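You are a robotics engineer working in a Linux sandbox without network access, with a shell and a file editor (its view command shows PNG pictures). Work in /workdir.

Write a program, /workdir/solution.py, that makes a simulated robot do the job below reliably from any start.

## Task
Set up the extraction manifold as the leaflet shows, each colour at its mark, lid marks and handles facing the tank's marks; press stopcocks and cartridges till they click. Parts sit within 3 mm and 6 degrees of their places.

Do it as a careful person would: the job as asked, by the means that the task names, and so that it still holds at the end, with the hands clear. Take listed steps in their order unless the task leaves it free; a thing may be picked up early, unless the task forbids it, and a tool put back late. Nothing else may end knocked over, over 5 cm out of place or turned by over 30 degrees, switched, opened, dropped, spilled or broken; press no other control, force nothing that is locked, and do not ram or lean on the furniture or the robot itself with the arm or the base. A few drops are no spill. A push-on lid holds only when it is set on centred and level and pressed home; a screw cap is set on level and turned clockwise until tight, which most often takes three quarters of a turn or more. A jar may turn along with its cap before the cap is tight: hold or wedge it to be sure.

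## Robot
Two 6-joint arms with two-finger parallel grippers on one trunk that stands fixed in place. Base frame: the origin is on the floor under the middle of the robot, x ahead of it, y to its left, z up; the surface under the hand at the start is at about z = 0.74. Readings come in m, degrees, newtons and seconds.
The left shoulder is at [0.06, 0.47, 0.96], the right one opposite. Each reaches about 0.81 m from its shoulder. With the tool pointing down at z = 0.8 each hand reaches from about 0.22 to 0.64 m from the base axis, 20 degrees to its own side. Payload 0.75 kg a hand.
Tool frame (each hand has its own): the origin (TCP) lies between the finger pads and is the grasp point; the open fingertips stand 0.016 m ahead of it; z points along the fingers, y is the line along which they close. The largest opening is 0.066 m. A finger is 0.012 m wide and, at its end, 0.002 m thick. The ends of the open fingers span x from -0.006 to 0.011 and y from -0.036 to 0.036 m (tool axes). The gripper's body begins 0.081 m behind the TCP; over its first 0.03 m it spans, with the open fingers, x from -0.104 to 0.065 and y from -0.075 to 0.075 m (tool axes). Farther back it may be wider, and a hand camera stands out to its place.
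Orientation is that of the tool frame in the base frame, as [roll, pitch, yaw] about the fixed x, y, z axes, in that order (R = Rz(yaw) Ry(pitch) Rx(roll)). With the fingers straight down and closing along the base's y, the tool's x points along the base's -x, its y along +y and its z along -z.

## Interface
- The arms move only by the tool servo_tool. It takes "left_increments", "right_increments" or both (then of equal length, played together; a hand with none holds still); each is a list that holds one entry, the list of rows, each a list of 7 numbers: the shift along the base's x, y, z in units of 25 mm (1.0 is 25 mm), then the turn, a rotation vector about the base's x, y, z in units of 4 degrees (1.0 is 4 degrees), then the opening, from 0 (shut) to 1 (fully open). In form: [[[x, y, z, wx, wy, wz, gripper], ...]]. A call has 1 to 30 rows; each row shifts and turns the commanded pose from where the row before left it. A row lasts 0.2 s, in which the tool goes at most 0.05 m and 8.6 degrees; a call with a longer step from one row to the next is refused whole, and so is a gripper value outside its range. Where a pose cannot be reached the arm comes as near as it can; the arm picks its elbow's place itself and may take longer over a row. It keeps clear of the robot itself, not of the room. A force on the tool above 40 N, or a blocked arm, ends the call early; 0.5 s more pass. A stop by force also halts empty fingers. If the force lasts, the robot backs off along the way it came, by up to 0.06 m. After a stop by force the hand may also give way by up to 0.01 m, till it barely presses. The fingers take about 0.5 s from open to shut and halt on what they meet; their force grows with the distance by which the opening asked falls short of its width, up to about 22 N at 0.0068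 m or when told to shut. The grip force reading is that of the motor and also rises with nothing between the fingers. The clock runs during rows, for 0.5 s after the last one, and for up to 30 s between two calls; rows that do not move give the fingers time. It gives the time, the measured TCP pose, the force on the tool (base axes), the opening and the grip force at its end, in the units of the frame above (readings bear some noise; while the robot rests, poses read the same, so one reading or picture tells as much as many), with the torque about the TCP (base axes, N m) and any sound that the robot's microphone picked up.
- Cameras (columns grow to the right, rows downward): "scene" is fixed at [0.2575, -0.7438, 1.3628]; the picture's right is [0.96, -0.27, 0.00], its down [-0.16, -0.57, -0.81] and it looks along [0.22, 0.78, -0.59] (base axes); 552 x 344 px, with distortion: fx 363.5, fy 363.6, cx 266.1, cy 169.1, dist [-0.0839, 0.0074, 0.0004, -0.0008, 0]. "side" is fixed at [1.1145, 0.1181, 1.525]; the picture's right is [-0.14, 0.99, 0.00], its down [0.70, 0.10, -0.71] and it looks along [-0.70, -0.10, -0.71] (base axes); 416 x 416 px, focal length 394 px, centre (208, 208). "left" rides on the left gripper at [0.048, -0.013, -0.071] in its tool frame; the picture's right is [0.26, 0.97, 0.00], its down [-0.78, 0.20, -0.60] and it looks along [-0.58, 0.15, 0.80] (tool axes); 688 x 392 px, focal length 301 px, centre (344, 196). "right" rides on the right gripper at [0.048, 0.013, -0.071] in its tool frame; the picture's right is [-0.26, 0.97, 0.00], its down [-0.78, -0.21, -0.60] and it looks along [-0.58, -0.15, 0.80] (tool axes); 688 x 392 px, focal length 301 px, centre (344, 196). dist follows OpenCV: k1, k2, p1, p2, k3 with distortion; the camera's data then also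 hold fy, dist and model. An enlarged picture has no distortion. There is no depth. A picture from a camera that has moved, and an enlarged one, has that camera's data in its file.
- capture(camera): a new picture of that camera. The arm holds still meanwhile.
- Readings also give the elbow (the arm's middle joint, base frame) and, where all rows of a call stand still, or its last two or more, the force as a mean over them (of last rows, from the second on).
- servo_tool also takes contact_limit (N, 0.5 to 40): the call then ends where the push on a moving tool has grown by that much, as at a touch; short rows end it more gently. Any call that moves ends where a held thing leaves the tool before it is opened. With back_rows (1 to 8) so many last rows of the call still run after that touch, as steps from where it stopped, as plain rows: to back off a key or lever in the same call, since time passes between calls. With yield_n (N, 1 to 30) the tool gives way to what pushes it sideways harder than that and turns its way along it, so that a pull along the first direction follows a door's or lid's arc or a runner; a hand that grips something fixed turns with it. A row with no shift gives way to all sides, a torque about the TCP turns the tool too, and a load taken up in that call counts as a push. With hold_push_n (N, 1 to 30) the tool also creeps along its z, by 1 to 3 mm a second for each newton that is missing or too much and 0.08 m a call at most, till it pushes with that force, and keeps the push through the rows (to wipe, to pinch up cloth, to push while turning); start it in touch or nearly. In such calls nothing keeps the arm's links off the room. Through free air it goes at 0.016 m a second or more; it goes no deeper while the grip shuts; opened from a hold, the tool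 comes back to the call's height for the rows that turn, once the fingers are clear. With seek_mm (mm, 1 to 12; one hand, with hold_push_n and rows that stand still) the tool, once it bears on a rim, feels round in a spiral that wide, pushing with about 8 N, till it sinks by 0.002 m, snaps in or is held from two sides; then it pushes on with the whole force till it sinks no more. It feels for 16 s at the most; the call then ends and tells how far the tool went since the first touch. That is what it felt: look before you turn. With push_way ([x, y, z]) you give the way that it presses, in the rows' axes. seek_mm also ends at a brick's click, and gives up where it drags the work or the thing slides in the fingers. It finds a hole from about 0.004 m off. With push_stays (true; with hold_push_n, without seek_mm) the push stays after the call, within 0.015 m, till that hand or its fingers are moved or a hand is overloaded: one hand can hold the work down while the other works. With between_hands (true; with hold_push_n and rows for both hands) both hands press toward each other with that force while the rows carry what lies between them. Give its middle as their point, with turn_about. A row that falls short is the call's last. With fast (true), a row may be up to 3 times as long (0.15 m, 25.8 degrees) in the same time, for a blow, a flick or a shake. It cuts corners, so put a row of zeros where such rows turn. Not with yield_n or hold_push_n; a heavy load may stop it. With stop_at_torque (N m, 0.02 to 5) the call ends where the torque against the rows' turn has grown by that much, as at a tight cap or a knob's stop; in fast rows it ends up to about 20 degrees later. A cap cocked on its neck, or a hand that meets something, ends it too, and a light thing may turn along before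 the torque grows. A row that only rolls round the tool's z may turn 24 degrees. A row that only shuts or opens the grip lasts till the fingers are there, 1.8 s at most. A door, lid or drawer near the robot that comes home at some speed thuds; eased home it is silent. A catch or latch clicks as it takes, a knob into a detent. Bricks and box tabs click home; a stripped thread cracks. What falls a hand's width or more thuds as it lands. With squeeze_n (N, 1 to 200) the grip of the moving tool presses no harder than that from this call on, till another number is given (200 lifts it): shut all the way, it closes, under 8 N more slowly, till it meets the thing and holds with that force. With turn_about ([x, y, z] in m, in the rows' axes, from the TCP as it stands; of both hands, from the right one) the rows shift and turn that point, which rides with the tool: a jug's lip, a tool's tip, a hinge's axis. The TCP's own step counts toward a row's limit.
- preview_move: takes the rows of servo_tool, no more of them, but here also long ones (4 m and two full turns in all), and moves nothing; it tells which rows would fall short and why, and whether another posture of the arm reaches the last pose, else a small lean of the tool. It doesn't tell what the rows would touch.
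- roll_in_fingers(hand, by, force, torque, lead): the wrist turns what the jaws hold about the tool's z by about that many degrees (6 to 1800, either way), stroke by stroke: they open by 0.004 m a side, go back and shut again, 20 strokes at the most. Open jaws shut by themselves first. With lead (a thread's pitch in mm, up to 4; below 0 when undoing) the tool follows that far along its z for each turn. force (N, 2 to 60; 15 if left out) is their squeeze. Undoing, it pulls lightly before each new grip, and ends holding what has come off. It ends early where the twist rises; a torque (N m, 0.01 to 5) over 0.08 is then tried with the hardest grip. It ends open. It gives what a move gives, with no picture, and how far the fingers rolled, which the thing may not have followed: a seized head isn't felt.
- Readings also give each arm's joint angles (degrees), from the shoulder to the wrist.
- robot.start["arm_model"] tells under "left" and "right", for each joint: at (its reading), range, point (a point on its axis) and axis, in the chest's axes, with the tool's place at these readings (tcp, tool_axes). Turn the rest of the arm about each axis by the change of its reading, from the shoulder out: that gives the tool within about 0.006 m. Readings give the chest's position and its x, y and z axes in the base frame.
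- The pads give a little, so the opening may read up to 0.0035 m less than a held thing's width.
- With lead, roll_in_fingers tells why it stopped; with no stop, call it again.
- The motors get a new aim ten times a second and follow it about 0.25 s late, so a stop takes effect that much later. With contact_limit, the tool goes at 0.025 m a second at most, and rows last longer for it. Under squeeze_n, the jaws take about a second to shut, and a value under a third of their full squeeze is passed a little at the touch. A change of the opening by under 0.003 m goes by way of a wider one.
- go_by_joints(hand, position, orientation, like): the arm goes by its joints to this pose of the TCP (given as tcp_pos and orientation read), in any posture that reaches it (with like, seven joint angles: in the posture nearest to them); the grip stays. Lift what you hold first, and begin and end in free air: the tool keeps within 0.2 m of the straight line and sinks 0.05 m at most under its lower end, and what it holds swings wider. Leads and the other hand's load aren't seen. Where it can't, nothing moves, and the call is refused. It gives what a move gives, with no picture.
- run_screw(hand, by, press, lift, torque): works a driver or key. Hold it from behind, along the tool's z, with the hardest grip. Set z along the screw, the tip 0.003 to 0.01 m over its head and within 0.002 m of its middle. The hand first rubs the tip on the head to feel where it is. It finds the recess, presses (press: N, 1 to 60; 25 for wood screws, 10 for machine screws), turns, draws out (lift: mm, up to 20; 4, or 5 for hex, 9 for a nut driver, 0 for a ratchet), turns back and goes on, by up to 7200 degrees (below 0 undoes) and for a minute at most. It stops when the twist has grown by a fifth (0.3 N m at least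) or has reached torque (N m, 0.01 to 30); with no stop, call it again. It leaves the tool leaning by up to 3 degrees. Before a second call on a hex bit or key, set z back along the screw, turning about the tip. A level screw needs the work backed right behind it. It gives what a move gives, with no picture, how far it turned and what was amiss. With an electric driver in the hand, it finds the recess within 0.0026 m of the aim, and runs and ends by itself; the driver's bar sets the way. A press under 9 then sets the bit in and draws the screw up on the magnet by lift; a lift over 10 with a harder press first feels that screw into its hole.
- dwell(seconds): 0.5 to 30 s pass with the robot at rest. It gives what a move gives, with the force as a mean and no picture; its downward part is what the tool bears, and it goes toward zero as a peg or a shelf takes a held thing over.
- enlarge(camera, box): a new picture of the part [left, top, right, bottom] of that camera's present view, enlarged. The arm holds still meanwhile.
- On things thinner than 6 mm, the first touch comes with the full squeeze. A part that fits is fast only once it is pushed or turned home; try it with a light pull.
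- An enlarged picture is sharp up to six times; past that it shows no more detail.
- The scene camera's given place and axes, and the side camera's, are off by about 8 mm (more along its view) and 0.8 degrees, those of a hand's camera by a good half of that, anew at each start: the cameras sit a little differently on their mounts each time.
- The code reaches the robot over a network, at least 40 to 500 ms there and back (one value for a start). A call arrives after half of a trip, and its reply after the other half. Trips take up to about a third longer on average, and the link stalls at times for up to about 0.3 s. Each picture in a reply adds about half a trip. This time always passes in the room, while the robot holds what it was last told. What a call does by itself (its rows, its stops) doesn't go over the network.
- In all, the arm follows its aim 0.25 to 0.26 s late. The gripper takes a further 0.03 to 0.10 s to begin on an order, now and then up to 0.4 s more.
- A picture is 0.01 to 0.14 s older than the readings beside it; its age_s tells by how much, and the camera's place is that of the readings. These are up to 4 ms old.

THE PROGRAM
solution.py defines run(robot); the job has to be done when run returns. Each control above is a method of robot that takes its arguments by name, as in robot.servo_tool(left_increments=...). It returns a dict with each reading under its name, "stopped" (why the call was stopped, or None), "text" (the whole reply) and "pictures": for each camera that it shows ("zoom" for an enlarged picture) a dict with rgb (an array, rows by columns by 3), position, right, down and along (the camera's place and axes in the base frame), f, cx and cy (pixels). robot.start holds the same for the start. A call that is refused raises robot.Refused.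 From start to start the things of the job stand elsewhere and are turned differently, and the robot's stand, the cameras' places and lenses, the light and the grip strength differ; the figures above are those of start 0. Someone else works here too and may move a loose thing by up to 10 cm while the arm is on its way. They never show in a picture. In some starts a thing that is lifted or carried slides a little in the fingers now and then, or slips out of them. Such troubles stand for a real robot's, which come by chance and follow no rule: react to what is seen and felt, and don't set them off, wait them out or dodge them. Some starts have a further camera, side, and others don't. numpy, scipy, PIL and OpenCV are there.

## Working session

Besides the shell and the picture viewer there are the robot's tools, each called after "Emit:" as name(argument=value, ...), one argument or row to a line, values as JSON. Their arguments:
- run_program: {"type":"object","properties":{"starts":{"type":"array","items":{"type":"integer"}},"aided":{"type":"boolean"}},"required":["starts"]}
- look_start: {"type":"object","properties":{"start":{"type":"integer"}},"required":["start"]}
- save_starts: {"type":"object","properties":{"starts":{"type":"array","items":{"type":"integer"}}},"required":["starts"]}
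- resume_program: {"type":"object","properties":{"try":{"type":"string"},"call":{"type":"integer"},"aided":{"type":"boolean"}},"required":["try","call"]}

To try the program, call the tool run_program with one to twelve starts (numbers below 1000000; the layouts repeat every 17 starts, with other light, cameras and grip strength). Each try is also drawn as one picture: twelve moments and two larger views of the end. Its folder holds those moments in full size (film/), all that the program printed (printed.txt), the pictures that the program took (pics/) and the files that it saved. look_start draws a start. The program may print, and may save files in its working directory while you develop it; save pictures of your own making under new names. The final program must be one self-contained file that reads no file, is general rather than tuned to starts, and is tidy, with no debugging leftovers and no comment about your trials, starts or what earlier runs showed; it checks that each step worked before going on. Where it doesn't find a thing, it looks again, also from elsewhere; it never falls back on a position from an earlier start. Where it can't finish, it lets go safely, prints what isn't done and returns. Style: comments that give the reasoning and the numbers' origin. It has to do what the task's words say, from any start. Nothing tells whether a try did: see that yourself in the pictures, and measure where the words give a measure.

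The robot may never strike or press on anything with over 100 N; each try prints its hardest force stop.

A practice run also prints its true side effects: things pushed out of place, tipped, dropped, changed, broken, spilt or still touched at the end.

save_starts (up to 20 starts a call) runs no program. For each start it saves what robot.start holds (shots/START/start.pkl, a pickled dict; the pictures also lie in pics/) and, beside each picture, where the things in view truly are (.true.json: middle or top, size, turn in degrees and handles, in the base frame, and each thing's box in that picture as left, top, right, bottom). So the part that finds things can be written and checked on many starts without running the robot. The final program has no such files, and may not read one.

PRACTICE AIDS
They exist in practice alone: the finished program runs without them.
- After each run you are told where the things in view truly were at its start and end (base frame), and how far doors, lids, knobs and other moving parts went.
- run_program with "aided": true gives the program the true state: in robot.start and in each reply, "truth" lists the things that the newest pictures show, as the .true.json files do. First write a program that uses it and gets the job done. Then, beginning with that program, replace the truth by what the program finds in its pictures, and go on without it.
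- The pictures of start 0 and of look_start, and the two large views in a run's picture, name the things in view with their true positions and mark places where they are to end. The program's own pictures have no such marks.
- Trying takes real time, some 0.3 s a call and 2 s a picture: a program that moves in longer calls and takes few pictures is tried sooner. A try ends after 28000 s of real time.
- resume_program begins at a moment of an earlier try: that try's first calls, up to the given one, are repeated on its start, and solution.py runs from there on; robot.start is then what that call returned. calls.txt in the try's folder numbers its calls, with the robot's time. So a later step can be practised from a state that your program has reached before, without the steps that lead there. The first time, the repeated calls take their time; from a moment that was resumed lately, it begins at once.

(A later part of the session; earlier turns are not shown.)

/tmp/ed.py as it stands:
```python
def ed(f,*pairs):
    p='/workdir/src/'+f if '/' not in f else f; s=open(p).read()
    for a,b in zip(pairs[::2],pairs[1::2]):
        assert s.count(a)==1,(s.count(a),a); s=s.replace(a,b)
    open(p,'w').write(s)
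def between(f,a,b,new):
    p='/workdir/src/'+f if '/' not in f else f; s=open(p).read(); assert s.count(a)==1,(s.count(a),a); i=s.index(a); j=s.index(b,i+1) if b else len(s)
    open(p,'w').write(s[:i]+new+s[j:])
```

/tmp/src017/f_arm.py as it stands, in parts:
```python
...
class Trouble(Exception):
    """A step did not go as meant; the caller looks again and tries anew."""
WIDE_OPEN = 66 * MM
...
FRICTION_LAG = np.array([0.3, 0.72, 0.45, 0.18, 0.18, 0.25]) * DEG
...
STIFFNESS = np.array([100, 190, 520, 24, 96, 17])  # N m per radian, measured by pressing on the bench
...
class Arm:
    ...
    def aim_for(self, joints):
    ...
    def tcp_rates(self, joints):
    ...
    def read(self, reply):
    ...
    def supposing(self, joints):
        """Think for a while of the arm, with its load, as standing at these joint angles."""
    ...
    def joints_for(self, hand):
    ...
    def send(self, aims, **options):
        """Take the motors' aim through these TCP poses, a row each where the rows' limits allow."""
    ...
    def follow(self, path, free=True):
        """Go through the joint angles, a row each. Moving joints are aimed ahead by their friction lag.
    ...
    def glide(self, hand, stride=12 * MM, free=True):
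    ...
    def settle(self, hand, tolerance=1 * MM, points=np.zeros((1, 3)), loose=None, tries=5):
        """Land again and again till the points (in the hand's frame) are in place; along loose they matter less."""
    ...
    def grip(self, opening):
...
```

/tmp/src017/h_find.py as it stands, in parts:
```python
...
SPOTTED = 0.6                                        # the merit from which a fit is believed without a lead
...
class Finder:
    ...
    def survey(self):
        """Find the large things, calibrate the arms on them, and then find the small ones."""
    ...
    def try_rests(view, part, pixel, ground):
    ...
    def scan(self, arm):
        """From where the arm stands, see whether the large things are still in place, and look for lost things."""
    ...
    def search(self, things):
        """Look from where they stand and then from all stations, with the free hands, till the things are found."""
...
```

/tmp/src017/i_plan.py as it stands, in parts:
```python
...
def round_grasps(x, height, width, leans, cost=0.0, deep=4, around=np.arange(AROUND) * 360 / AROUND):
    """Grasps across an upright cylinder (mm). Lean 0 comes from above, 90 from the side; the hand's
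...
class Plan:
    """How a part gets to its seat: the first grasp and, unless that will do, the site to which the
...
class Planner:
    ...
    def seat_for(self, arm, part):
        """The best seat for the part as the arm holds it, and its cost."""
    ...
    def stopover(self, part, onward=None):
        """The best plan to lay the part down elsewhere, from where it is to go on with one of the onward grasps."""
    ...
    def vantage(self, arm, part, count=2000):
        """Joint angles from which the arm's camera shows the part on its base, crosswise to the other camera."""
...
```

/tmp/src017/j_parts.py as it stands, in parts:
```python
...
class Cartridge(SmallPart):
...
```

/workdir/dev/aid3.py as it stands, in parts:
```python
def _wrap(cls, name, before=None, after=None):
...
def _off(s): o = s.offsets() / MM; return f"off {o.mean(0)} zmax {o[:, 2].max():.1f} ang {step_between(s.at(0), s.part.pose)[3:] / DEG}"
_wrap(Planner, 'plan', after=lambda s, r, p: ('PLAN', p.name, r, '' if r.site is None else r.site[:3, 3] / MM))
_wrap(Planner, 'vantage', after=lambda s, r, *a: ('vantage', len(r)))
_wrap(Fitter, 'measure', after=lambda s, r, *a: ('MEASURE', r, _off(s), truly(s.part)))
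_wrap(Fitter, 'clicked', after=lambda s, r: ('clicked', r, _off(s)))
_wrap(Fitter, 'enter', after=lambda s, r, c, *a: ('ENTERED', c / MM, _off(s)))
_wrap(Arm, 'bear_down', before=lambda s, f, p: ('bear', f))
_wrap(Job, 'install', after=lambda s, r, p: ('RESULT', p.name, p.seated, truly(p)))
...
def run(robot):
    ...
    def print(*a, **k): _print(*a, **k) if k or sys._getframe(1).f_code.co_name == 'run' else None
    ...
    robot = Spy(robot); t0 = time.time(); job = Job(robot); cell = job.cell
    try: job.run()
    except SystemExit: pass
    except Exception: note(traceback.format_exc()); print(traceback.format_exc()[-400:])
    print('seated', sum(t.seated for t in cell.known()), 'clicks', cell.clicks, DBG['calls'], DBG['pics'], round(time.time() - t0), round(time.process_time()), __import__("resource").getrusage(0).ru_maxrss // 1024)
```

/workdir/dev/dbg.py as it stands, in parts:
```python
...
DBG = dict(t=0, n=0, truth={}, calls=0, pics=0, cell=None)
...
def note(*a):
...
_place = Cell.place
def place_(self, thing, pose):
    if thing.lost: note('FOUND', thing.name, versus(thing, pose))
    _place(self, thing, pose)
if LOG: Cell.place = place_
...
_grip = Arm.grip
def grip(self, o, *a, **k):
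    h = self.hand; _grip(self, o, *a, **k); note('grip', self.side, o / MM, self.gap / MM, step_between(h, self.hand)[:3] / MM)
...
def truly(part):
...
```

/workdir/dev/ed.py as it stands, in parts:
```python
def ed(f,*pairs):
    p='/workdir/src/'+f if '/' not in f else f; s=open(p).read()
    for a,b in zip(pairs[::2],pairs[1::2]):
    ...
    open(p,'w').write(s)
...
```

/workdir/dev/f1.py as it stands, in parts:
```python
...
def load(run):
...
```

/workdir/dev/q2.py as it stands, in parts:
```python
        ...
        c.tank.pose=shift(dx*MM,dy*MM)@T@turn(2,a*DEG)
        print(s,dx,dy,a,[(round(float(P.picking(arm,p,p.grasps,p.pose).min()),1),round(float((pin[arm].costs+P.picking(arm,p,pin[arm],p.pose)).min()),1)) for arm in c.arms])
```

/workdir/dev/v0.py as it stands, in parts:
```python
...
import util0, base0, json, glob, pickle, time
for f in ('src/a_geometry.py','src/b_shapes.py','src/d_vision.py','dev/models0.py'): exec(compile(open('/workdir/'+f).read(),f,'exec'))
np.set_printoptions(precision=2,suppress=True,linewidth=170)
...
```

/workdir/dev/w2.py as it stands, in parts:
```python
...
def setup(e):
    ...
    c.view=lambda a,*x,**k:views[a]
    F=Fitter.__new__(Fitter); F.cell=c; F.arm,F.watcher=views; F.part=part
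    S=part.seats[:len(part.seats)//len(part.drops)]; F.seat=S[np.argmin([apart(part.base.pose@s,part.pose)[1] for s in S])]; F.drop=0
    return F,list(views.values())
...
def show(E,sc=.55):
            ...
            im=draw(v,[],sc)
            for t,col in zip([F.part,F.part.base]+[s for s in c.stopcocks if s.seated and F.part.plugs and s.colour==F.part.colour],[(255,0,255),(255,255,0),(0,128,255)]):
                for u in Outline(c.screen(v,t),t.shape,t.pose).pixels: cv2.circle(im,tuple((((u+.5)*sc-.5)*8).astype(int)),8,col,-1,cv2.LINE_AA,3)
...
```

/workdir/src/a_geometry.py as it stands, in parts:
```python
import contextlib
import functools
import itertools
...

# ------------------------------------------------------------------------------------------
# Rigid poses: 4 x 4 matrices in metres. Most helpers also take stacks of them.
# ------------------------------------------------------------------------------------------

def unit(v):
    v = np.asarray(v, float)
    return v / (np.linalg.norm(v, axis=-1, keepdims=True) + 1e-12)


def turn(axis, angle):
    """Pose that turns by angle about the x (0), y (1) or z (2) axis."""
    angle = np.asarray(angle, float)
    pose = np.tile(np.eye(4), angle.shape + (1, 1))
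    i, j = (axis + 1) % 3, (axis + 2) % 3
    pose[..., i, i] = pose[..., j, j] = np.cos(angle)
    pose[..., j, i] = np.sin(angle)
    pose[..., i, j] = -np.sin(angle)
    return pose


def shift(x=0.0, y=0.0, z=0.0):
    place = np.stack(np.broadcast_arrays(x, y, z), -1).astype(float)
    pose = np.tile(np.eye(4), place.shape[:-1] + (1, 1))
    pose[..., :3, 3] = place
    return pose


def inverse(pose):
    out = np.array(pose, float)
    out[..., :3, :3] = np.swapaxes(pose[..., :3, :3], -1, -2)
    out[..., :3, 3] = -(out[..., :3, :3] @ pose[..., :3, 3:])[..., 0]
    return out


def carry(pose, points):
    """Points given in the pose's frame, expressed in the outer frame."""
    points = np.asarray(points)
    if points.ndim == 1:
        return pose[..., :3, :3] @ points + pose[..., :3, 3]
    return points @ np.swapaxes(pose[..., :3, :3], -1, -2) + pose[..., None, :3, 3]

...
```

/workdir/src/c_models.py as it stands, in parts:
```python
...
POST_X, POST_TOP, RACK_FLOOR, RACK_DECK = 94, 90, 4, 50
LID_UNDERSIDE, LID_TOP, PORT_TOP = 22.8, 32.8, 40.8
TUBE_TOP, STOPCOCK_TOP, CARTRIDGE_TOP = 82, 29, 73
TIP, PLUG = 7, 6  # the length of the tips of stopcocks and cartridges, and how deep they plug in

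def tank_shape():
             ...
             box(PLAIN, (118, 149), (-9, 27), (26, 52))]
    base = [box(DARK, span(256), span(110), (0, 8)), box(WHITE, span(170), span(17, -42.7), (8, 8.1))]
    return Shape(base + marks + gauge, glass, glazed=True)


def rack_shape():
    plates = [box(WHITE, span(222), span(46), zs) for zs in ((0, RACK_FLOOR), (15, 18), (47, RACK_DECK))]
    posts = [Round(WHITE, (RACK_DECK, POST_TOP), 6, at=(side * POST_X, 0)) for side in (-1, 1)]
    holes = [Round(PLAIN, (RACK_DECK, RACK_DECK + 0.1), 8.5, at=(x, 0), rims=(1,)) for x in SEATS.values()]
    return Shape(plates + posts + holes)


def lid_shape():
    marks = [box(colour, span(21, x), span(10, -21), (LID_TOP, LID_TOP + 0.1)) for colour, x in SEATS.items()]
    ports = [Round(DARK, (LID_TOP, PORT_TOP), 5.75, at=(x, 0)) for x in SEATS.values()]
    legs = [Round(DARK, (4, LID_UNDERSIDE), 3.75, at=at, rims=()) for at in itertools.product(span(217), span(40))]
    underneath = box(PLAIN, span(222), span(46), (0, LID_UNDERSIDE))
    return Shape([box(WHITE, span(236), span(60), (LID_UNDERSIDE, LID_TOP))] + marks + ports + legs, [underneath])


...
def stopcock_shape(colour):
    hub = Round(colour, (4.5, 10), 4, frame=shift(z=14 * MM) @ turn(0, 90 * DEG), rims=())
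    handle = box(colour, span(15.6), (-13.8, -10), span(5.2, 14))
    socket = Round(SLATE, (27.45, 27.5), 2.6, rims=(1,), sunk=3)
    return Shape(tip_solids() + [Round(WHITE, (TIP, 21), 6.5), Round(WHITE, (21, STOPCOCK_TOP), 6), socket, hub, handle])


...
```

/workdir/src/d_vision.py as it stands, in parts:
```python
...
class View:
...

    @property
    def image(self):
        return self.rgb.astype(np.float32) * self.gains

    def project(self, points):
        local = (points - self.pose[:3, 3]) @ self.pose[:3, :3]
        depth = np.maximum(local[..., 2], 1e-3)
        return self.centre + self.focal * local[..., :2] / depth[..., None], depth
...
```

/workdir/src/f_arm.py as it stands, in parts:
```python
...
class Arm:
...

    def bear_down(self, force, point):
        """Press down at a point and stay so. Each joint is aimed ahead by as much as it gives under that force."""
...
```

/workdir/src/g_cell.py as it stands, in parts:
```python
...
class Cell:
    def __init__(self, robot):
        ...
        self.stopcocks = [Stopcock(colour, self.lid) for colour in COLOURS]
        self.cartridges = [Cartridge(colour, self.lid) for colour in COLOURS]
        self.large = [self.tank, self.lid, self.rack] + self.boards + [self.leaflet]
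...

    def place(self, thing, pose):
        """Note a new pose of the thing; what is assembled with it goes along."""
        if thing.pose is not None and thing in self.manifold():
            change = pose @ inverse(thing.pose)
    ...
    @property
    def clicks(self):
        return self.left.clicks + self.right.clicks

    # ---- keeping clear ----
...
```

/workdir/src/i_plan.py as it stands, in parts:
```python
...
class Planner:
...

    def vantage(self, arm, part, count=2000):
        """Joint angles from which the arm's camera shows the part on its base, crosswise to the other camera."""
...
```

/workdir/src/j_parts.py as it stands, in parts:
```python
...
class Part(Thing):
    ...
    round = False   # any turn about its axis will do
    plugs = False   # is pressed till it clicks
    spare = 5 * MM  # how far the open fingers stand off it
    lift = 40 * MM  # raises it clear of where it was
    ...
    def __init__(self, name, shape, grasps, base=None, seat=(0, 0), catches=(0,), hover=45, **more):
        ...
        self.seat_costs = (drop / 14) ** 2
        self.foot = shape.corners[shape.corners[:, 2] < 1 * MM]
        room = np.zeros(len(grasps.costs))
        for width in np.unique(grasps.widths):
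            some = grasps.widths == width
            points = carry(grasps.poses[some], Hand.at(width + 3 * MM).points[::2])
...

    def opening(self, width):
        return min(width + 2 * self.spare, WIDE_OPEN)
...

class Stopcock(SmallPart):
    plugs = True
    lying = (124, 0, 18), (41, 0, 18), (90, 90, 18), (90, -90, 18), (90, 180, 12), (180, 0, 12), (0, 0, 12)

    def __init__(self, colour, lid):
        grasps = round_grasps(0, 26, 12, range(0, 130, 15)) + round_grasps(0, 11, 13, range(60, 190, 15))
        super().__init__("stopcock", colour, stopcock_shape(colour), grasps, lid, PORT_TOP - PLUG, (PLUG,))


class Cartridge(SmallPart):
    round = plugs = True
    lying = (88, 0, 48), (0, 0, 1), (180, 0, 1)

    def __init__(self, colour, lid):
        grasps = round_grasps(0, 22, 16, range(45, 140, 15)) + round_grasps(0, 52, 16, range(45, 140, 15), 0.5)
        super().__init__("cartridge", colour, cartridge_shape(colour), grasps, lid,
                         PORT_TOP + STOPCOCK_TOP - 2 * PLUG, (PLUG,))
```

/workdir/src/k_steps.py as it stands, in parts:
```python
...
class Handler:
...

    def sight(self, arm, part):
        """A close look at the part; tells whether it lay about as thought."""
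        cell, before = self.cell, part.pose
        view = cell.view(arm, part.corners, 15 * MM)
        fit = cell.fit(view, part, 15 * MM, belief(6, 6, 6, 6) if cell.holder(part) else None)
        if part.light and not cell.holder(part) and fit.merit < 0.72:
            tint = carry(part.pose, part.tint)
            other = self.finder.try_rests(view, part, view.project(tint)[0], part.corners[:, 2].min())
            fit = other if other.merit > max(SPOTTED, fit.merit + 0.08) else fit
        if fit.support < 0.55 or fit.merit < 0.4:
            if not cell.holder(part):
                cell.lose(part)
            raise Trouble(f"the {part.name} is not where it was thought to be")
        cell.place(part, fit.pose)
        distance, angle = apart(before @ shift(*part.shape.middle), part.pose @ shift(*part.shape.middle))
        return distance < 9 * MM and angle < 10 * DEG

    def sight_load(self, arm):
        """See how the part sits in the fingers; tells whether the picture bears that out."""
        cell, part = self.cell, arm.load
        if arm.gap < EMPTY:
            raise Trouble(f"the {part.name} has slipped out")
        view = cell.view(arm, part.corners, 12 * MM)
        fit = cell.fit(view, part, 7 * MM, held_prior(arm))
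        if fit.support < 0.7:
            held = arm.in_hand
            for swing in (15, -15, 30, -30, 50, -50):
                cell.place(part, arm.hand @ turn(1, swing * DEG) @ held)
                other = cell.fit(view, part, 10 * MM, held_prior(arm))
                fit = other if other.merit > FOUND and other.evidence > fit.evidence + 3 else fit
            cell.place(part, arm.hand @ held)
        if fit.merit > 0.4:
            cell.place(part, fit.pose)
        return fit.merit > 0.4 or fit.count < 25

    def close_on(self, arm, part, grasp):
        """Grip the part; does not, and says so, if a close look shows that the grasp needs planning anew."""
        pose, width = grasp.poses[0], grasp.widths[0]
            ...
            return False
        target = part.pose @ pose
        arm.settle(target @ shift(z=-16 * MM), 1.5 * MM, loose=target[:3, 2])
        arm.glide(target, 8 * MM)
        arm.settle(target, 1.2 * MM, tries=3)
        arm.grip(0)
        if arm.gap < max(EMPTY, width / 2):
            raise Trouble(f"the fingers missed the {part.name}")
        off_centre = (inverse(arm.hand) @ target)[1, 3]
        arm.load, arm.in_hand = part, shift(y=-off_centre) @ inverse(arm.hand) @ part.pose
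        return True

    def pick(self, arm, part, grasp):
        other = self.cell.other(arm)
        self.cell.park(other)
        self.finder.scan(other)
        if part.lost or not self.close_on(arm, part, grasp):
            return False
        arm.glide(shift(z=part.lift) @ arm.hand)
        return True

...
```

```bash
cd /workdir/dev; sed -i 's/p.pose)).min()/p.pose)).min(initial=np.inf)/' q2.py; OPENBLAS_NUM_THREADS=1 python3 q2.py; python3 - <<'E'
import pickle
T=pickle.load(open('truth.pkl','rb'))
for s in range(17):
    t=[x for x in T[s] if 'tank' in x['name']]; l=[x for x in T[s] if 'lid' in x['name']]
    print(s,[(round(x['centre'][0],2),round(x['centre'][1],2),x['yaw']) for x in t+l],[x.get('tilt') for x in T[s] if 'stopcock' in x['name']],end=' | ')
E
```

```text
leaflet [ 0.8  -0.09  0.74]
2 0 0 0 [(inf, inf), (inf, inf)]
2 -20 0 0 [(inf, inf), (inf, inf)]
2 -30 0 0 [(inf, inf), (inf, inf)]
2 -40 0 0 [(inf, inf), (inf, 2.6)]
2 -25 25 0 [(inf, inf), (inf, inf)]
2 -25 -25 0 [(inf, inf), (inf, inf)]
2 0 38 0 [(inf, inf), (inf, inf)]
2 0 0 -15 [(inf, inf), (inf, inf)]
2 -20 0 -15 [(inf, inf), (inf, 3.2)]
2 -20 0 15 [(inf, inf), (inf, inf)]
2 -30 15 -20 [(inf, inf), (inf, 1.2)]
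2 -30 -15 20 [(inf, inf), (inf, inf)]
2 -300 0 0 [(inf, inf), (inf, 0.8)]
leaflet [ 0.84 -0.09  0.74]
3 0 0 0 [(inf, inf), (inf, inf)]
3 -20 0 0 [(inf, inf), (inf, inf)]
3 -30 0 0 [(inf, inf), (inf, 3.8)]
3 -40 0 0 [(inf, inf), (inf, 3.8)]
3 -25 25 0 [(inf, inf), (inf, 3.8)]
3 -25 -25 0 [(inf, inf), (inf, inf)]
3 0 38 0 [(inf, inf), (inf, 3.8)]
3 0 0 -15 [(inf, inf), (inf, 3.8)]
3 -20 0 -15 [(inf, inf), (inf, 3.7)]
3 -20 0 15 [(inf, inf), (inf, inf)]
3 -30 15 -20 [(inf, inf), (inf, 3.7)]
3 -30 -15 20 [(inf, inf), (inf, inf)]
3 -300 0 0 [(inf, inf), (inf, 3.7)]Traceback (most recent call last):
  File "<stdin>", line 4, in <module>
TypeError: string indices must be integers, not 'str'
```

```bash
cd /workdir/dev; export OPENBLAS_NUM_THREADS=1; cp -r ../src /tmp/src021; python3 - <<'E'
from ed import *
ed('c_models.py',
'base = [box(DARK, span(256), span(110), (0, 8)), box(WHITE, span(170), span(17, -42.7), (8, 8.1))]',
'base = [box(DARK, span(254.5), span(109.5), (0.8, 8)), box(WHITE, span(170), span(16.5, -42.7), (8, 8.1))]',
'box(WHITE, span(222), span(46), zs) for zs in ((0, RACK_FLOOR), (15, 18), (47, RACK_DECK))','box(WHITE, span(222.4), span(46), zs) for zs in ((0, RACK_FLOOR), (15, 18), (46.5, RACK_DECK))',
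'RACK_DECK + 0.1), 8.5,','RACK_DECK + 0.1), 8.6,',
'box(colour, span(21, x), span(10, -21)','box(colour, span(21.5, x), span(10.3, -21)',
'(LID_TOP, PORT_TOP), 5.75','(LID_TOP, PORT_TOP), 5.9',
'3.75, at=at, rims=()) for at in itertools.product(span(217)','3.9, at=at, rims=()) for at in itertools.product(span(216)',
'box(WHITE, span(236), span(60), (LID_UNDERSIDE','box(WHITE, span(235), span(59), (LID_UNDERSIDE',
'LID_UNDERSIDE, LID_TOP, PORT_TOP = 22.8, 32.8, 40.8','LID_UNDERSIDE, LID_TOP, PORT_TOP = 22.8, 32.8, 41.3',
'TIP, PLUG = 7, 6  #','TIP, PLUG = 7, 6.7  #',
'hub = Round(colour, (4.5, 10), 4,','hub = Round(colour, (4.5, 10.3), 3.85,',
'(-13.8, -10), span','(-13.8, -10.3), span',
'Round(SLATE, (27.45, 27.5), 2.6, rims=(1,), sunk=3)','Round(SLATE, (26.3, 26.35), 2.45, rims=(1,), sunk=4.5)',
'Round(WHITE, (TIP, 21), 6.5), Round(WHITE, (21, STOPCOCK_TOP), 6)','Round(WHITE, (TIP, 20.5), 6.5), Round(WHITE, (20.5, STOPCOCK_TOP), 6)',
)
E
time python3 w2.py 017
```

```text
rack True 43 unseen 0 mean [-0.23 -0.05 -1.37] rms [0.7  0.82 1.61] worst ['11:21 2.6', '11:19 2.4', '11:23 2.2', '5:17 1.5']
rack False 7 unseen 0 mean [ 0.04  0.1  -1.23] rms [0.65 0.59 1.53] worst ['9:22 1.3', '13:24 1.0', '11:27 0.9', '16:26 0.9']
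tube True 41 unseen 0 mean [-0.11  0.71  0.39] rms [0.67 1.06 0.65] worst ['5:165 2.7', '6:39 2.4', '5:157 2.4', '8:125 2.3']
tube False 40 unseen 0 mean [-0.12  0.17  0.31] rms [0.76 0.69 0.61] worst ['5:159 3.4', '5:167 2.3', '7:74 1.7', '11:59 1.6']
lid True 30 unseen 0 mean [ 0.67  0.23 -1.45] rms [1.25 0.71 1.69] worst ['5:179 3.0', '5:173 2.7', '5:181 2.6', '5:175 2.5']
stopcock True 25 unseen 0 mean [0.36 0.25 0.55] rms [0.62 0.61 0.67] worst ['8:210 2.0', '5:277 1.6', '5:246 1.5', '9:137 1.3']
stopcock False 19 unseen 0 mean [0.38 0.08 0.39] rms [0.6  0.73 0.43] worst ['5:279 2.0', '8:195 1.5', '8:212 1.4', '5:257 1.2']
cartridge True 29 unseen 0 mean [ 0.18 -0.92  0.7 ] rms [1.85 1.48 1.52] worst ['9:159 7.8', '11:213 5.8', '7:189 4.5', '7:232 3.2']
cartridge False 5 unseen 0 mean [ 0.   -0.21  0.87] rms [0.47 1.21 0.88] worst ['8:242 2.1', '11:215 1.3', '7:191 1.2', '11:227 0.8']
real	2m11.661s
user	2m11.066s
sys	0m0.432s
```

```bash
cd /workdir/dev; export OPENBLAS_NUM_THREADS=1; rm -f /tmp/a.png; python3 w2.py 017 9:159 11:213 7:189 7:232 5:179 11:21
```

```text
(no output)
```

View /tmp/a.png

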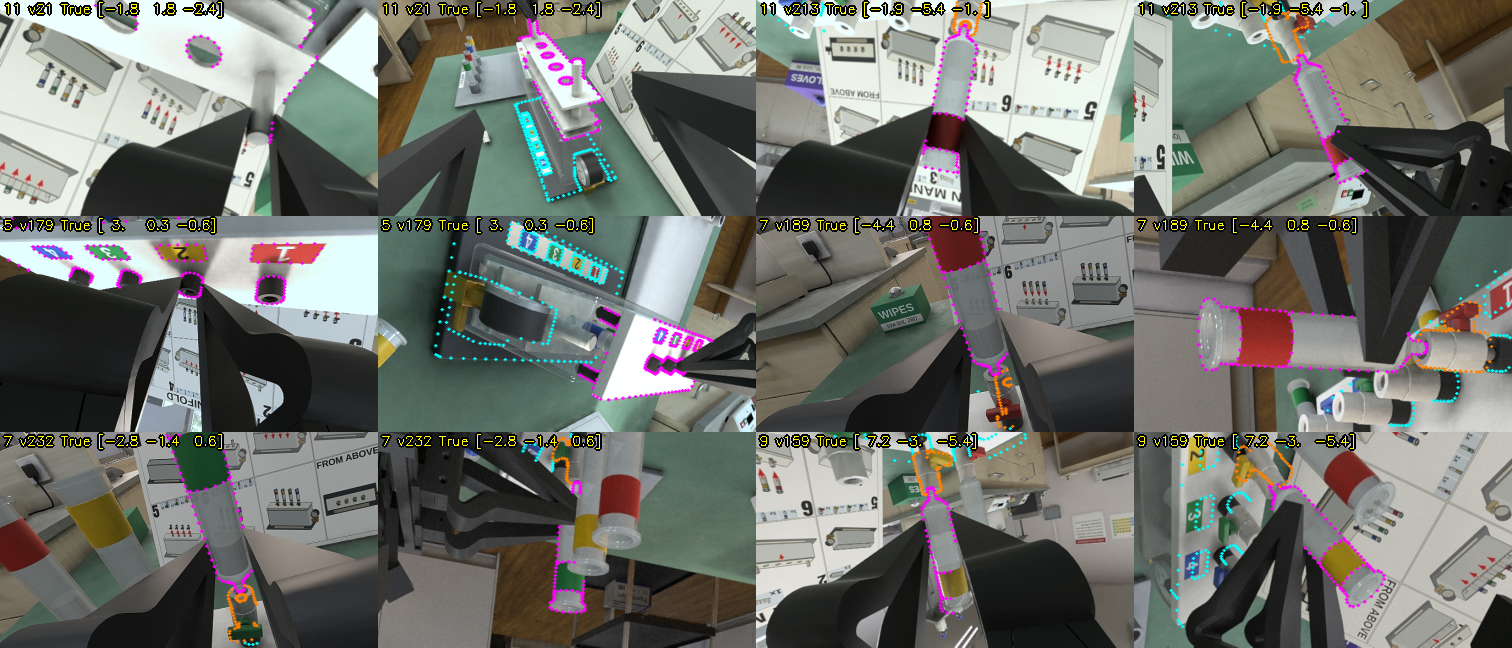

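```bash
cd /workdir/dev; export OPENBLAS_NUM_THREADS=1; python3 - <<'E'
from ed import *
ed('a_geometry.py','import contextlib\n','import collections\nimport contextlib\n')
between('f_arm.py','    def bear_down(','    def grip(','''    def ease_onto(self, point, target):
        """Bring a point of the hand down to the target, and within half a millimetre of it across.

        Rows that turn the tool scatter; rows that only shift it do not. And friction leaves each
        joint the same lag if it always comes the same way: from above, the waist swung in from one side.
        """
        side = FRICTION_LAG[0] * self.tcp_rates(self.joints)[:3, 0]
        loop = (np.outer([1, 1, 1, 1, 1, 0.75, 0.5, 0.3, 0.15, 0, 0], 22 * MM * UP)
                + np.outer([1.9, 1.9, -1, -1, 0, 0, 0, 0, 0, 0, 0], side))
        self.send(shift(*loop.T) @ self.aim)
        for count in range(9):
            x, y, z = target - carry(self.hand, point)
            if np.hypot(x, y) > (0.45 + 0.05 * count) * MM and count < 7:
                self.send(shift(*loop.T) @ shift(x, y, max(z, 0)) @ self.aim)
            elif z < -1.5 * MM:
                self.lower(-z)
            else:
                break
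        above = self.joints_for(shift(z=22 * MM) @ self.hand)
        self.aim = self.aim_for(self.joints + np.clip(self.joints - above, -FRICTION_LAG, FRICTION_LAG))

    def lower(self, depth):
        self.send(shift(z=-np.r_[np.arange(3 * MM, depth, 3 * MM), depth, depth]) @ self.aim)

    def bear_down(self, force, point, touching):
        """Press down at a point and stay so. From the joint angles at the touch, each joint is aimed
        ahead by as much as it gives under that force, so that little of it goes sideways."""
        self.follow([touching - force * self.linkage.rates(touching, point)[2, :6] / STIFFNESS], free=False)

''')
ed('g_cell.py','''    def place(self, thing, pose):
        """Note a new pose of the thing; what is assembled with it goes along."""
        if thing.pose is not None and thing in self.manifold():''','''    def place(self, thing, pose, alone=False):
        """Note a new pose of the thing; what is assembled with it goes along."""
        if thing.pose is not None and thing in self.manifold() and not alone:''',
'[Cartridge(colour, self.lid) for colour in COLOURS]','[Cartridge(stopcock) for stopcock in self.stopcocks]',
'''    def clicks(self):
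        return self.left.clicks + self.right.clicks
''','''    def missing_clicks(self):
        return sum(part.seated for part in self.stopcocks + self.cartridges) - self.left.clicks - self.right.clicks
''')
ed('j_parts.py','    plugs = False   # is pressed till it clicks\n','    stopcock = None  # of a part that is pressed till it clicks: itself, or the one that it goes into\n',
'''class Stopcock(SmallPart):
    plugs = True
''','''class Stopcock(SmallPart):
''','PORT_TOP - PLUG, (PLUG,))\n','PORT_TOP - PLUG, (PLUG,))\n        self.stopcock = self\n',
'    round = plugs = True\n','    round = True\n',
'''    def __init__(self, colour, lid):
        grasps = round_grasps(0, 22,''','''    def __init__(self, stopcock):
        grasps = round_grasps(0, 22,''',
'''super().__init__("cartridge", colour, cartridge_shape(colour), grasps, lid,
                         PORT_TOP + STOPCOCK_TOP - 2 * PLUG, (PLUG,))
''','''super().__init__("cartridge", stopcock.colour, cartridge_shape(stopcock.colour), grasps, stopcock.base,
                         PORT_TOP + STOPCOCK_TOP - 2 * PLUG, (PLUG,))
        self.stopcock = stopcock
''',
'''    def opening(self, width):''','''    @property
    def plugged(self):
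        """Whether it stands with its tip in its socket, clicked or not."""
        return bool(self.stopcock) and apart(self.pose, self.base.pose @ self.seat)[0] < 4 * MM and self.pose[2, 2] > 0.98

    def opening(self, width):''')
between('i_plan.py','    def vantage(',None,'''    def vantages(self, arm, part, count=3000):
        """Joint angles, each with a cost, from which the arm's camera looks at the part crosswise to the other one."""
        cell, other = self.cell, self.cell.other(arm)
        target = part.pose[:3, 3]
        around, roll = cell.random.uniform(0, 2 * np.pi, (2, count))
        slant, far = cell.random.uniform(25, 75, count) * DEG, cell.random.uniform(0.17, 0.3, count) + part.shape.radius
        # The target is put 18 degrees up in the picture, above the fingers.
        cameras = (shift(*target) @ turn(2, around) @ turn(1, np.pi - slant) @ turn(2, roll) @ shift(z=-far)
                   @ turn(0, -18 * DEG))
        hands = cameras @ inverse(arm.linkage.lens)
        joints = arm.linkage.posture(hands)
        parallel = unit(target - cameras[:, :3, 3]) @ unit(target - other.linkage.camera(other.joints)[:3, 3])
        costs = reach(arm, hands[:, None]) + parallel ** 2 + 0.3 * np.nan_to_num(np.abs(joints - arm.joints)).max(1)
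        for k in np.argsort(costs)[:min(500, np.isfinite(costs).sum())]:
            if cell.room_along(arm, joints[k][None])[0] > 0.9 * ROOMY:
                yield joints[k], costs[k]


''')
s=open('/workdir/src/k_steps.py').read()
i=s.index('# ------------------------------------------------------------------------------------------\n# Setting a part')
open('/workdir/src/k_steps.py','w').write(s[:i])
between('k_steps.py','    def sight(self','    def close_on','''    def sight(self, arm, part):
        """A close look at the part; tells whether it was about as thought."""
        before = part.pose @ shift(*part.shape.middle)
        if not (self.sight_held if self.cell.holder(part) else self.sight_lying)(arm, part):
            raise Trouble(f"the {part.name} is not where it was thought to be")
        distance, angle = apart(before, part.pose @ shift(*part.shape.middle))
        return distance < 9 * MM and angle < 10 * DEG

    def sight_lying(self, arm, part):
        cell = self.cell
        view = cell.view(arm, part.corners, 15 * MM)
        fit = cell.fit(view, part, 15 * MM)
        if part.light and fit.merit < 0.72:
            other = self.finder.try_rests(view, part, view.project(carry(part.pose, part.tint))[0], part.corners[:, 2].min())
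            fit = other if other.merit > max(SPOTTED, fit.merit + 0.08) else fit
        if fit.sound:
            cell.place(part, fit.pose)
        else:
            cell.lose(part)
        return fit.sound

    def sight_held(self, arm, part):
        """See, with either arm's camera, how the part sits in the fingers: it may have swung between the pads."""
        cell, holder = self.cell, self.cell.holder(part)
        if holder.gap < EMPTY:
            raise Trouble(f"the {part.name} has slipped out")
        view, held = cell.view(arm, part.corners, 15 * MM), holder.in_hand
        reach, prior = (8 * MM, held_prior(arm)) if arm is holder else (15 * MM, belief(6, 6, 6, 6))
        fit = cell.fit(view, part, reach, prior)
        for swing in (15, -15, 30, -30, 50, -50) if fit.support < 0.7 else ():
            cell.place(part, holder.hand @ turn(1, swing * DEG) @ held)
            other = cell.fit(view, part, reach, prior)
            fit = other if other.merit > FOUND and other.evidence > fit.evidence + 3 else fit
        cell.place(part, fit.pose if fit.sound else holder.hand @ held)
        return fit.sound

''')
ed('d_vision.py','''    @property
    def evidence(self):''','''    @property
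    def sound(self):
        """Good enough to bear out a thing that was expected there."""
        return self.support > 0.53 and self.merit > 0.39

    @property
    def evidence(self):''')
ed('k_steps.py','''        target = part.pose @ pose
        arm.settle(target @ shift(z=-16 * MM), 1.5 * MM, loose=target[:3, 2])
        arm.glide(target, 8 * MM)
        arm.settle(target, 1.2 * MM, tries=3)
        arm.grip(0)
''','''        target = part.pose @ pose
        arm.settle(target @ shift(z=-18 * MM), 1.5 * MM, loose=target[:3, 2])
        arm.glide(target, 8 * MM)
        self.take_hold(arm, part, target, width)
        return True

    @staticmethod
    def take_hold(arm, part, target, width):
        arm.settle(target, 1.2 * MM, tries=3)
        arm.grip(0)
''','''inverse(arm.hand) @ part.pose
        return True
''','''inverse(arm.hand) @ part.pose
''','''        arm.glide(shift(z=part.lift) @ arm.hand)
        return True''','''        if not plugged:
            arm.glide(shift(z=part.lift) @ arm.hand)
        return True''','''        other = self.cell.other(arm)
        self.cell.park(other)
        self.finder.scan(other)
''','''        other, plugged = self.cell.other(arm), part.plugged
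        self.cell.park(other)
        self.finder.scan(other)
''')
open('/workdir/src/l_fit.py','w').write('''# ------------------------------------------------------------------------------------------
# Measuring with both hands' cameras where a part is from its seat. Each picture shows the part
# and what it goes into, so the errors of the arms' readings drop out.
# ------------------------------------------------------------------------------------------

class Gauge:
    def __init__(self, cell, arm, part, seat):
        self.cell, self.arm, self.watcher, self.part, self.seat = cell, arm, cell.other(arm), part, seat
        self.guides = [part.base] + [part.stopcock] * (part.stopcock not in (None, part))

    def at(self, height):
        return self.part.base.pose @ shift(z=height) @ self.seat

    def offsets(self):
        """How far each point of the part's foot is from its place when seated."""
        return carry(self.part.pose, self.part.foot) - carry(self.at(0), self.part.foot)

    def height(self):
        return self.offsets()[:, 2].max()

    def spin(self):
        return step_between(self.at(0), self.part.pose)[5]

    def priors(self):
        """Unknown are the steps, about the part's foot, of the part, of the manifold and of the watcher's camera."""
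        return [held_prior(self.arm) if self.arm.load is self.part else belief(4, 6, 4, 8),
                belief(10, 2, 0.3, 3), belief(4, 2, 0.3, 0.6)]

    def pooled(self, fits):
        """The normal equations for the unknown steps from fits, each given with its view and thing."""
        information, pull = block_diag(*self.priors()), np.zeros(18)
        for view, thing, fit in fits:
            shares = [thing is self.part, thing is not self.part, -(view.arm is self.watcher)]
            rates = np.kron(shares, step_rates(self.part.pose[:3, 3], fit.pose[:3, 3]))
            step, trust = fit.verdict(0.15 * MM)
            information += rates.T @ trust @ rates
            pull += rates.T @ trust @ (step_between(thing.pose, fit.pose) + step)
        return information, pull

    def measure(self, reach=6 * MM):
        """Look, and correct the poses of the part and the manifold; tells whether the part was seen."""
        cell, part, priors = self.cell, self.part, self.priors()
        zone = np.r_[part.corners, carry(part.base.pose, part.surroundings)]
        views = [cell.view(looker, zone, reach + 6 * MM) for looker in (self.arm, self.watcher)]
        unknown, thought = (part, cell.tank, views[1]), (part.pose, cell.tank.resting()[0], views[1].pose)
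        for slack, loose in ((reach, belief(6, 4, 4, 8)), (2 * MM, belief(2, 2, 2, 4)), (0, belief(0.5, 0.5, 1, 2))):
            fits = []
            for view, thing in itertools.product(views, [part] + self.guides):
                watched = view.arm is self.watcher
                prior = loose + (belief(99, 99, 0.6, 3) if thing is not part else priors[0] * (not watched))
                fit = cell.fit(view, thing, slack * (1 + 0.5 * watched), prior)
                fits += [(view, thing, fit)] * bool(fit.sound)
            information, pull = self.pooled(fits)
            foot = shift(*part.pose[:3, 3])
            pull += np.concatenate([prior @ step_between(foot, first @ inverse(now.pose) @ foot)
                                    for prior, first, now in zip(priors, thought, unknown)])
            poses = [nudged(foot, step) @ inverse(foot) @ now.pose
                     for step, now in zip(np.linalg.solve(information, pull).reshape(3, 6), unknown)]
            cell.place(cell.tank, poses[1])
            cell.place(part, poses[0], alone=True)
            views[1].pose = poses[2]
        seen = [thing for _, thing, _ in fits]
        if not any(guide in seen for guide in self.guides):
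            cell.lose(part.base)
            raise Trouble(f"the {part.base.name} is not where it was")
        return part in seen

    def foreseen(self, arm):
        """The fits that a picture from where the arm stands should give."""
        view, fits = self.cell.view_of(arm, arm.wide), []
        for thing in [self.part] + self.guides:
            outline = Outline(self.cell.screen(view, thing), thing.shape, thing.pose)
            rates = 4 * outline.rates(thing.pose[:3, 3])  # enlarged, edges are good to a quarter of a pixel
            fits.append((view, thing, Fit(thing.pose, outline, 1.0, rates.T @ rates)))
        return fits

    def ranked(self, vantages):
        """The watcher's joint angles, best first: little error to expect, and many plain edges about the seat."""
        own, part, choices = self.foreseen(self.arm), self.part, []
        foot = part.pose[:3, 3]
        across = np.vstack([np.kron([1, -1, 0], step_rates(foot, point)[:2]) for point in carry(part.pose, part.foot)])
        for joints, cost in vantages:
            with self.watcher.supposing(joints):
                fits = self.foreseen(self.watcher)
            information, _ = self.pooled([entry for entry in own + fits if entry[2].count > 20])
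            cost += 3 * np.log(np.trace(across @ np.linalg.solve(information, across.T)))
            for outline in (fit.outline for _, _, fit in fits):
                near = np.linalg.norm(outline.points - foot, axis=1) < part.shape.half[0] + 35 * MM
                cost -= 2 * np.log(3 + np.sum(near * np.where(outline.either_way, 0.4, 1)))
            choices.append((cost, joints))
        return [joints for _, joints in sorted(choices, key=lambda choice: choice[0])]


# ------------------------------------------------------------------------------------------
# Setting a part into its seat. The holes leave about a millimetre, and the arm lands no better
# than that. A part that lands on a rim is lifted and set down again: rubbing it in would drag
# the tank along.
# ------------------------------------------------------------------------------------------

# Where to aim, in the base's frame, after each miss: a measurement may be a millimetre or two off.
NUDGES = 1.4 * MM * np.array([(0, 0), (0, 1), (0, -1), (0, 0), (1, 0), (-1, 0),
                              (0, 0), (1, 1), (-1, -1), (0, 0), (-1, 1), (1, -1)])


class Fitter(Gauge):
    def __init__(self, handler, planner, arm):
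        seat = planner.seat_for(arm, arm.load)[0]
        self.handler, self.planner, self.drop = handler, planner, seat[2, 3] - arm.load.seat[2, 3]
        super().__init__(handler.cell, arm, arm.load, shift(z=-self.drop) @ seat)

    def hand_at(self, height):
        return self.at(height) @ inverse(self.arm.in_hand)

    def approach(self):
        """The watcher makes sure of the base; then the part is brought over it."""
        cell, arm, part = self.cell, self.arm, self.part
        self.watcher.opening = WIDE_OPEN
        cell.park(self.watcher)
        self.handler.finder.scan(self.watcher)
        if part.base.lost:
            raise Trouble("the tank is not where it was")
        cell.go(arm, arm.joints_for(self.hand_at(part.hover)))
        self.post_watcher()
        if arm.gap < EMPTY or not self.measure(15 * MM):
            raise Trouble(f"the {part.name} has slipped in the fingers")

    def post_watcher(self):
        cell, arm, part = self.cell, self.arm, self.part
        hands = np.array([self.hand_at(height) for height in (part.catches[0] + 3 * MM, part.hover, self.drop)])
        self.watcher.opening = WIDE_OPEN
        with arm.supposing(arm.joints_for(hands[0])):
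            vantages = self.ranked(itertools.islice(self.planner.vantages(self.watcher, part), 120))
        for joints in vantages[:20]:
            with self.watcher.supposing(joints):
                room = cell.room(carry(hands, Hand.at(arm.gap).points), 7 * MM, cell.obstacles(cell.known(), self.watcher))
            with contextlib.suppress(Trouble):
                if room.min() > ROOMY / 2:
                    return cell.go(self.watcher, joints)

    def poise(self, height, tolerance, aside=(0, 0)):
        points = carry(self.arm.in_hand, np.r_[self.part.foot, 40 * MM * np.eye(3)])
        self.arm.settle(shift(*aside) @ self.hand_at(height), tolerance, points, UP, tries=6)

    def enter(self, catch, first):
        """Bring the part's edge past the rim that it meets at this height."""
        arm, part = self.arm, self.part
        depth, downhill = max(catch - 7 * MM, self.drop - 1 * MM), np.zeros(2)
        for peck, nudge in enumerate(NUDGES):
            aside = downhill + part.base.pose[:2, :2] @ nudge
            if peck or first:
                if not nudge.any():
                    self.poise(catch + 4 * MM, 1.5 * MM)
                    self.measure()
                self.poise(catch + 3 * MM, 0.9 * MM, aside)
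            arm.glide(shift(*aside) @ self.hand_at(depth), 5 * MM, free=False)
            if not part.light:
                # A long part swings in the fingers, so the hand does not feel it catch; its caught end stays high.
                self.measure()
                downhill = np.clip(downhill + part.pose[:2, 2] * 0.4 * MM / DEG, -3 * MM, 3 * MM)
            if self.height() < (catch + depth) / 2:
                return
        raise Trouble(f"the {part.name} does not go in")

    def insert(self):
        self.approach()
        for catch in self.part.catches[self.part.catches > self.drop + 3 * MM]:
            self.enter(catch, catch == self.part.catches[0])
        self.arm.glide(self.hand_at(self.drop - 1 * MM), 5 * MM, free=False)
        self.handler.let_go(self.arm)

    def fit_in(self):
        part = self.part
        self.insert()
        self.cell.place(part, self.at(0) @ turn(2, self.spin()))
        self.handler.withdraw(self.arm)
        if not self.measure(8 * MM) and not part.light:  # a small one was felt to go in, and may be hidden now
            self.cell.lose(part)
            raise Trouble(f"the {part.name} is not in its place")
        # Once past its rims, a part has less play than the 3 mm allowed.
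        if self.height() > min(0.6 * part.catches.min(), 8 * MM) or np.abs(self.offsets()[:, :2]).max() > 8 * MM:
            raise Trouble(f"the {part.name} does not sit right")
        # The rack's holes are counted from the tank's first mark, whichever way round it went in.
        play = np.zeros(2) if part.light else np.clip(self.offsets().mean(0)[:2], -2 * MM, 2 * MM)
        part.pose, part.seated = shift(*play) @ part.base.pose @ part.seat @ turn(2, self.spin()), True


class Plugger(Fitter):
    """For stopcocks and cartridges. A pull or side push of 1.5 N undoes a stopcock's click, and then it may turn."""

    def press(self):
        """Press harder and harder till it clicks: a stopcock does at about 3 N, a cartridge at 9 N."""
        touching, tip = self.arm.joints, self.part.pose[:3, 3]
        for force in (2, 4, 7, 11, 16):
            self.arm.bear_down(force, tip, touching)
            if self.cell.missing_clicks < 0:
                break
        if force > 2:  # the hand would spring down as it opens
            self.arm.bear_down(2.5, tip, touching)

    def line_up(self, nudge):
        part, height = self.part, self.part.catches[0] + 3 * MM
        self.poise(height + 2 * MM, 2 * MM)
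        self.measure()
        self.poise(height, 1.6 * MM)
        for _ in range(3):
            aside = np.r_[part.base.pose[:2, :2] @ nudge, 0]
            self.arm.ease_onto(self.arm.in_hand[:3, 3], self.at(height)[:3, 3] + aside)
            if not self.measure(4 * MM):
                raise Trouble(f"the {part.name} has slipped in the fingers")
            if np.linalg.norm((self.offsets().mean(0) - aside)[:2]) < 0.9 * MM:
                break

    def sight_stopcock(self):
        """How far the stopcock's handle is turned from the marks."""
        stopcock = self.part.stopcock
        gauge = Gauge(self.cell, self.arm, stopcock, stopcock.seat)
        seen = gauge.measure()
        if stopcock.seated and self.cell.missing_clicks > 0 and not (seen and stopcock.plugged):
            stopcock.seated, stopcock.lost = False, not seen
            raise Trouble(f"the {stopcock.name} has come out")
        if stopcock.seated:
            stopcock.pose = gauge.at(0) @ turn(2, gauge.spin())
        return gauge.spin()

    def plug(self, missing):
        for nudge in NUDGES[:7]:
            self.line_up(nudge)
            if self.cell.missing_clicks > 0 and self.part.stopcock.seated:
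                self.sight_stopcock()
            self.arm.lower(self.height() + 1 * MM)
            self.press()
            if self.cell.missing_clicks <= missing or (self.measure() and self.height() < 2.5 * MM):
                return
            self.guides = self.guides[:1]  # the stopcock might come up with the cartridge
        raise Trouble(f"the {self.part.name} does not go in")

    def insert(self):
        cell, arm, part = self.cell, self.arm, self.part
        missing = cell.missing_clicks  # clicks that other parts lack are not this one's concern
        if part.plugged:
            self.post_watcher()
            self.press()
        else:
            missing -= 1
            self.approach()
            self.plug(missing)
        # Of the 6 degrees allowed, some are kept for the error of the measurement and for what the cartridge does.
        limit = (2.5 if part is part.stopcock else 4) * DEG
        for _ in range(5):
            grasp, width = inverse(part.base.pose) @ self.hand_at(0), arm.gap
            self.handler.let_go(arm)
            cell.place(part, self.at(0))
            askew = self.sight_stopcock()
            if cell.missing_clicks <= missing and abs(askew) < limit:
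                return
            self.handler.take_hold(arm, part, part.base.pose @ grasp, width)
            arm.glide(self.at(-1 * MM) @ turn(2, -askew) @ inverse(self.at(0)) @ arm.hand, free=False)
            self.press()
        self.handler.let_go(arm)


''')
open('/workdir/src/m_job.py','w').write('''# ------------------------------------------------------------------------------------------
# The job.
# ------------------------------------------------------------------------------------------

class Job:
    def __init__(self, robot):
        self.cell = cell = Cell(robot)
        self.finder, self.planner = Finder(cell), Planner(cell)
        self.handler = Handler(cell, self.finder)
        self.steps = [[cell.rack], cell.tubes, [cell.lid], cell.stopcocks, cell.cartridges]  # as on the leaflet

    def advance(self, part):
        """Take the part one move nearer to its seat."""
        cell, handler = self.cell, self.handler
        plan = self.planner.plan(part)
        if not plan < Plan():
            raise Trouble(f"there is no way to take the {part.name} to its place")
        if plan.arm.load is not part:
            handler.pick(plan.arm, part, plan.grasp)
        elif plan.next_grasp:
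            handler.hand_over(part, plan)
        elif plan.site is not None:
            handler.lay_down(plan.arm, plan.site)
        else:
            (Plugger if part.stopcock else Fitter)(handler, self.planner, plan.arm).fit_in()
        if cell.holder(part) and not part.plugged:
            handler.sight_held(cell.holder(part), part)

    def put_aside(self, part):
        plan = self.planner.stopover(part)
        if not plan < Plan():
            raise Trouble(f"there is no room to lay the {part.name} down")
        self.handler.lay_down(plan.arm, plan.site)

    def install(self, part):
        troubles = 0
        for _ in range(16):
            try:
                self.finder.search([part, part.base])
                if part.lost or part.base.lost or part not in self.due():
                    break
                self.advance(part)
            except Trouble as trouble:
                print(f"{part.name}: {trouble}")
                troubles += 1
                self.recover(part, give_up=troubles % 3 == 0)
            if part.seated or troubles == 6:
                break
        if not part.seated:
            self.recover(part, give_up=True)

    def recover(self, part, give_up):
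        for _ in range(3):
            with contextlib.suppress(Trouble):
                holder = self.cell.holder(part)
                if holder and part.plugged:
                    self.handler.let_go(holder)
                self.handler.get_clear()
                if self.cell.holder(part):
                    seen = any(self.handler.sight_held(arm, part) for arm in (holder, self.cell.other(holder)))
                    if give_up or not seen:
                        self.put_aside(part)
                return

    def due(self):
        """The parts still missing from the first step that is not done."""
        return next(filter(None, ([part for part in step if not part.seated] for step in self.steps)), [])

    def assemble(self):
        cell, tries = self.cell, collections.Counter()
        self.finder.survey()
        while self.due() or cell.missing_clicks > 0:
            # A pop does not tell where it came from: then the cartridges are pressed again, one after the other.
            part = min(self.due() or cell.cartridges[::-1], key=tries.__getitem__)
            if tries[part] == 3:
                return
            tries[part] += 1
            part.seated = False
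            self.install(part)

    def stand_back(self):
        for arm in self.cell.arms * 2:
            with contextlib.suppress(Trouble):
                if arm.load:
                    self.recover(arm.load, give_up=True)
                self.cell.park(arm)


def run(robot):
    job = Job(robot)
    try:
        job.assemble()
    except (Trouble, robot.Refused) as trouble:
        print(f"Stopped: {trouble}")
    job.stand_back()
    undone = [f"the {part.name} is not in its place" for step in job.steps for part in step if not part.seated]
    undone += ["a stopcock or cartridge has not clicked"] * (job.cell.missing_clicks > 0)
    undone += [f"the {part.name}'s handle is askew" for part in job.cell.stopcocks
               if part.seated and apart(part.pose, part.base.pose)[1] > 6 * DEG]
    print("Not done: " + "; ".join(undone) if undone else "The manifold is set up.")
''')
ed('j_parts.py','''        self.foot = shape.corners[shape.corners[:, 2] < 1 * MM]
''','''        self.foot = shape.corners[shape.corners[:, 2] < 1 * MM]
        if base:  # the stretch of the base's plate that is to be in view when the part goes in
            self.surroundings = base.plate.corners.clip(*(self.seat[:3, 3] + [[-1], [1]] * np.r_[shape.half[0] + 0.02, 1, 1]))
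''')
ed('/workdir/dev/aid3.py',"_wrap(Planner, 'vantage', after=lambda s, r, *a: ('vantage', len(r)))","_wrap(Gauge, 'ranked', after=lambda s, r, *a: ('vantage', len(r)))",
"_wrap(Fitter, 'measure'","_wrap(Gauge, 'measure'","('MEASURE', r,","('MEASURE' if isinstance(s, Fitter) else 'TAP', r,",
"_wrap(Fitter, 'clicked', after=lambda s, r: ('clicked', r, _off(s)))","""_wrap(Plugger, 'press', before=lambda s: ('touch', _off(s)), after=lambda s, r: ('pressed', s.cell.missing_clicks, _off(s)))
_wrap(Arm, 'ease_onto', before=lambda s, p, t: ('ease', (carry(s.hand, p) - t) / MM), after=lambda s, r, p, t: ('eased', (carry(s.hand, p) - t) / MM))""",
"lambda s, f, p: ('bear', f)","lambda s, f, *p: ('bear', f)","try: job.run()","try: job.assemble(); job.stand_back()","'clicks', cell.clicks","'missing', cell.missing_clicks",
"    print('seated',","""    if DBG['truth']:
        for cam in robot.start.get('pictures', ()):
            if cam in ('scene', 'side'): robot.capture(camera=cam)
        for p in [cell.rack, cell.lid] + cell.small: note('END', p.name, truly(p))
    print('seated',""")
ed('/workdir/dev/dbg.py','def place_(self, thing, pose):','def place_(self, thing, pose, **k):','_place(self, thing, pose)','_place(self, thing, pose, **k)')
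ed('/workdir/dev/w2.py',"F.part=part\n","F.part=part; F.guides=Gauge(c,F.arm,part,None).guides\n","F.part.plugs","F.part.stopcock")
E
cd ..; ./mk.sh; cd dev; python3 w2.py 017 stopcock cartridge
```

```text
stopcock True 25 unseen 0 mean [0.31 0.26 0.52] rms [0.55 0.61 0.65] worst ['8:210 2.0', '5:277 1.6', '9:137 1.2', '5:267 1.2']
stopcock False 19 unseen 0 mean [0.4  0.1  0.41] rms [0.61 0.73 0.44] worst ['5:279 2.0', '8:195 1.5', '8:212 1.4', '5:257 1.3']
cartridge True 29 unseen 1 mean [ 0.08 -0.87  0.89] rms [1.01 1.36 1.34] worst ['11:213 5.8', '7:232 3.4', '9:164 2.4', '11:244 2.4']
cartridge False 5 unseen 0 mean [ 0.01 -0.2   0.87] rms [0.46 1.21 0.89] worst ['8:242 2.1', '11:215 1.4', '7:191 1.2', '11:227 0.8']
```

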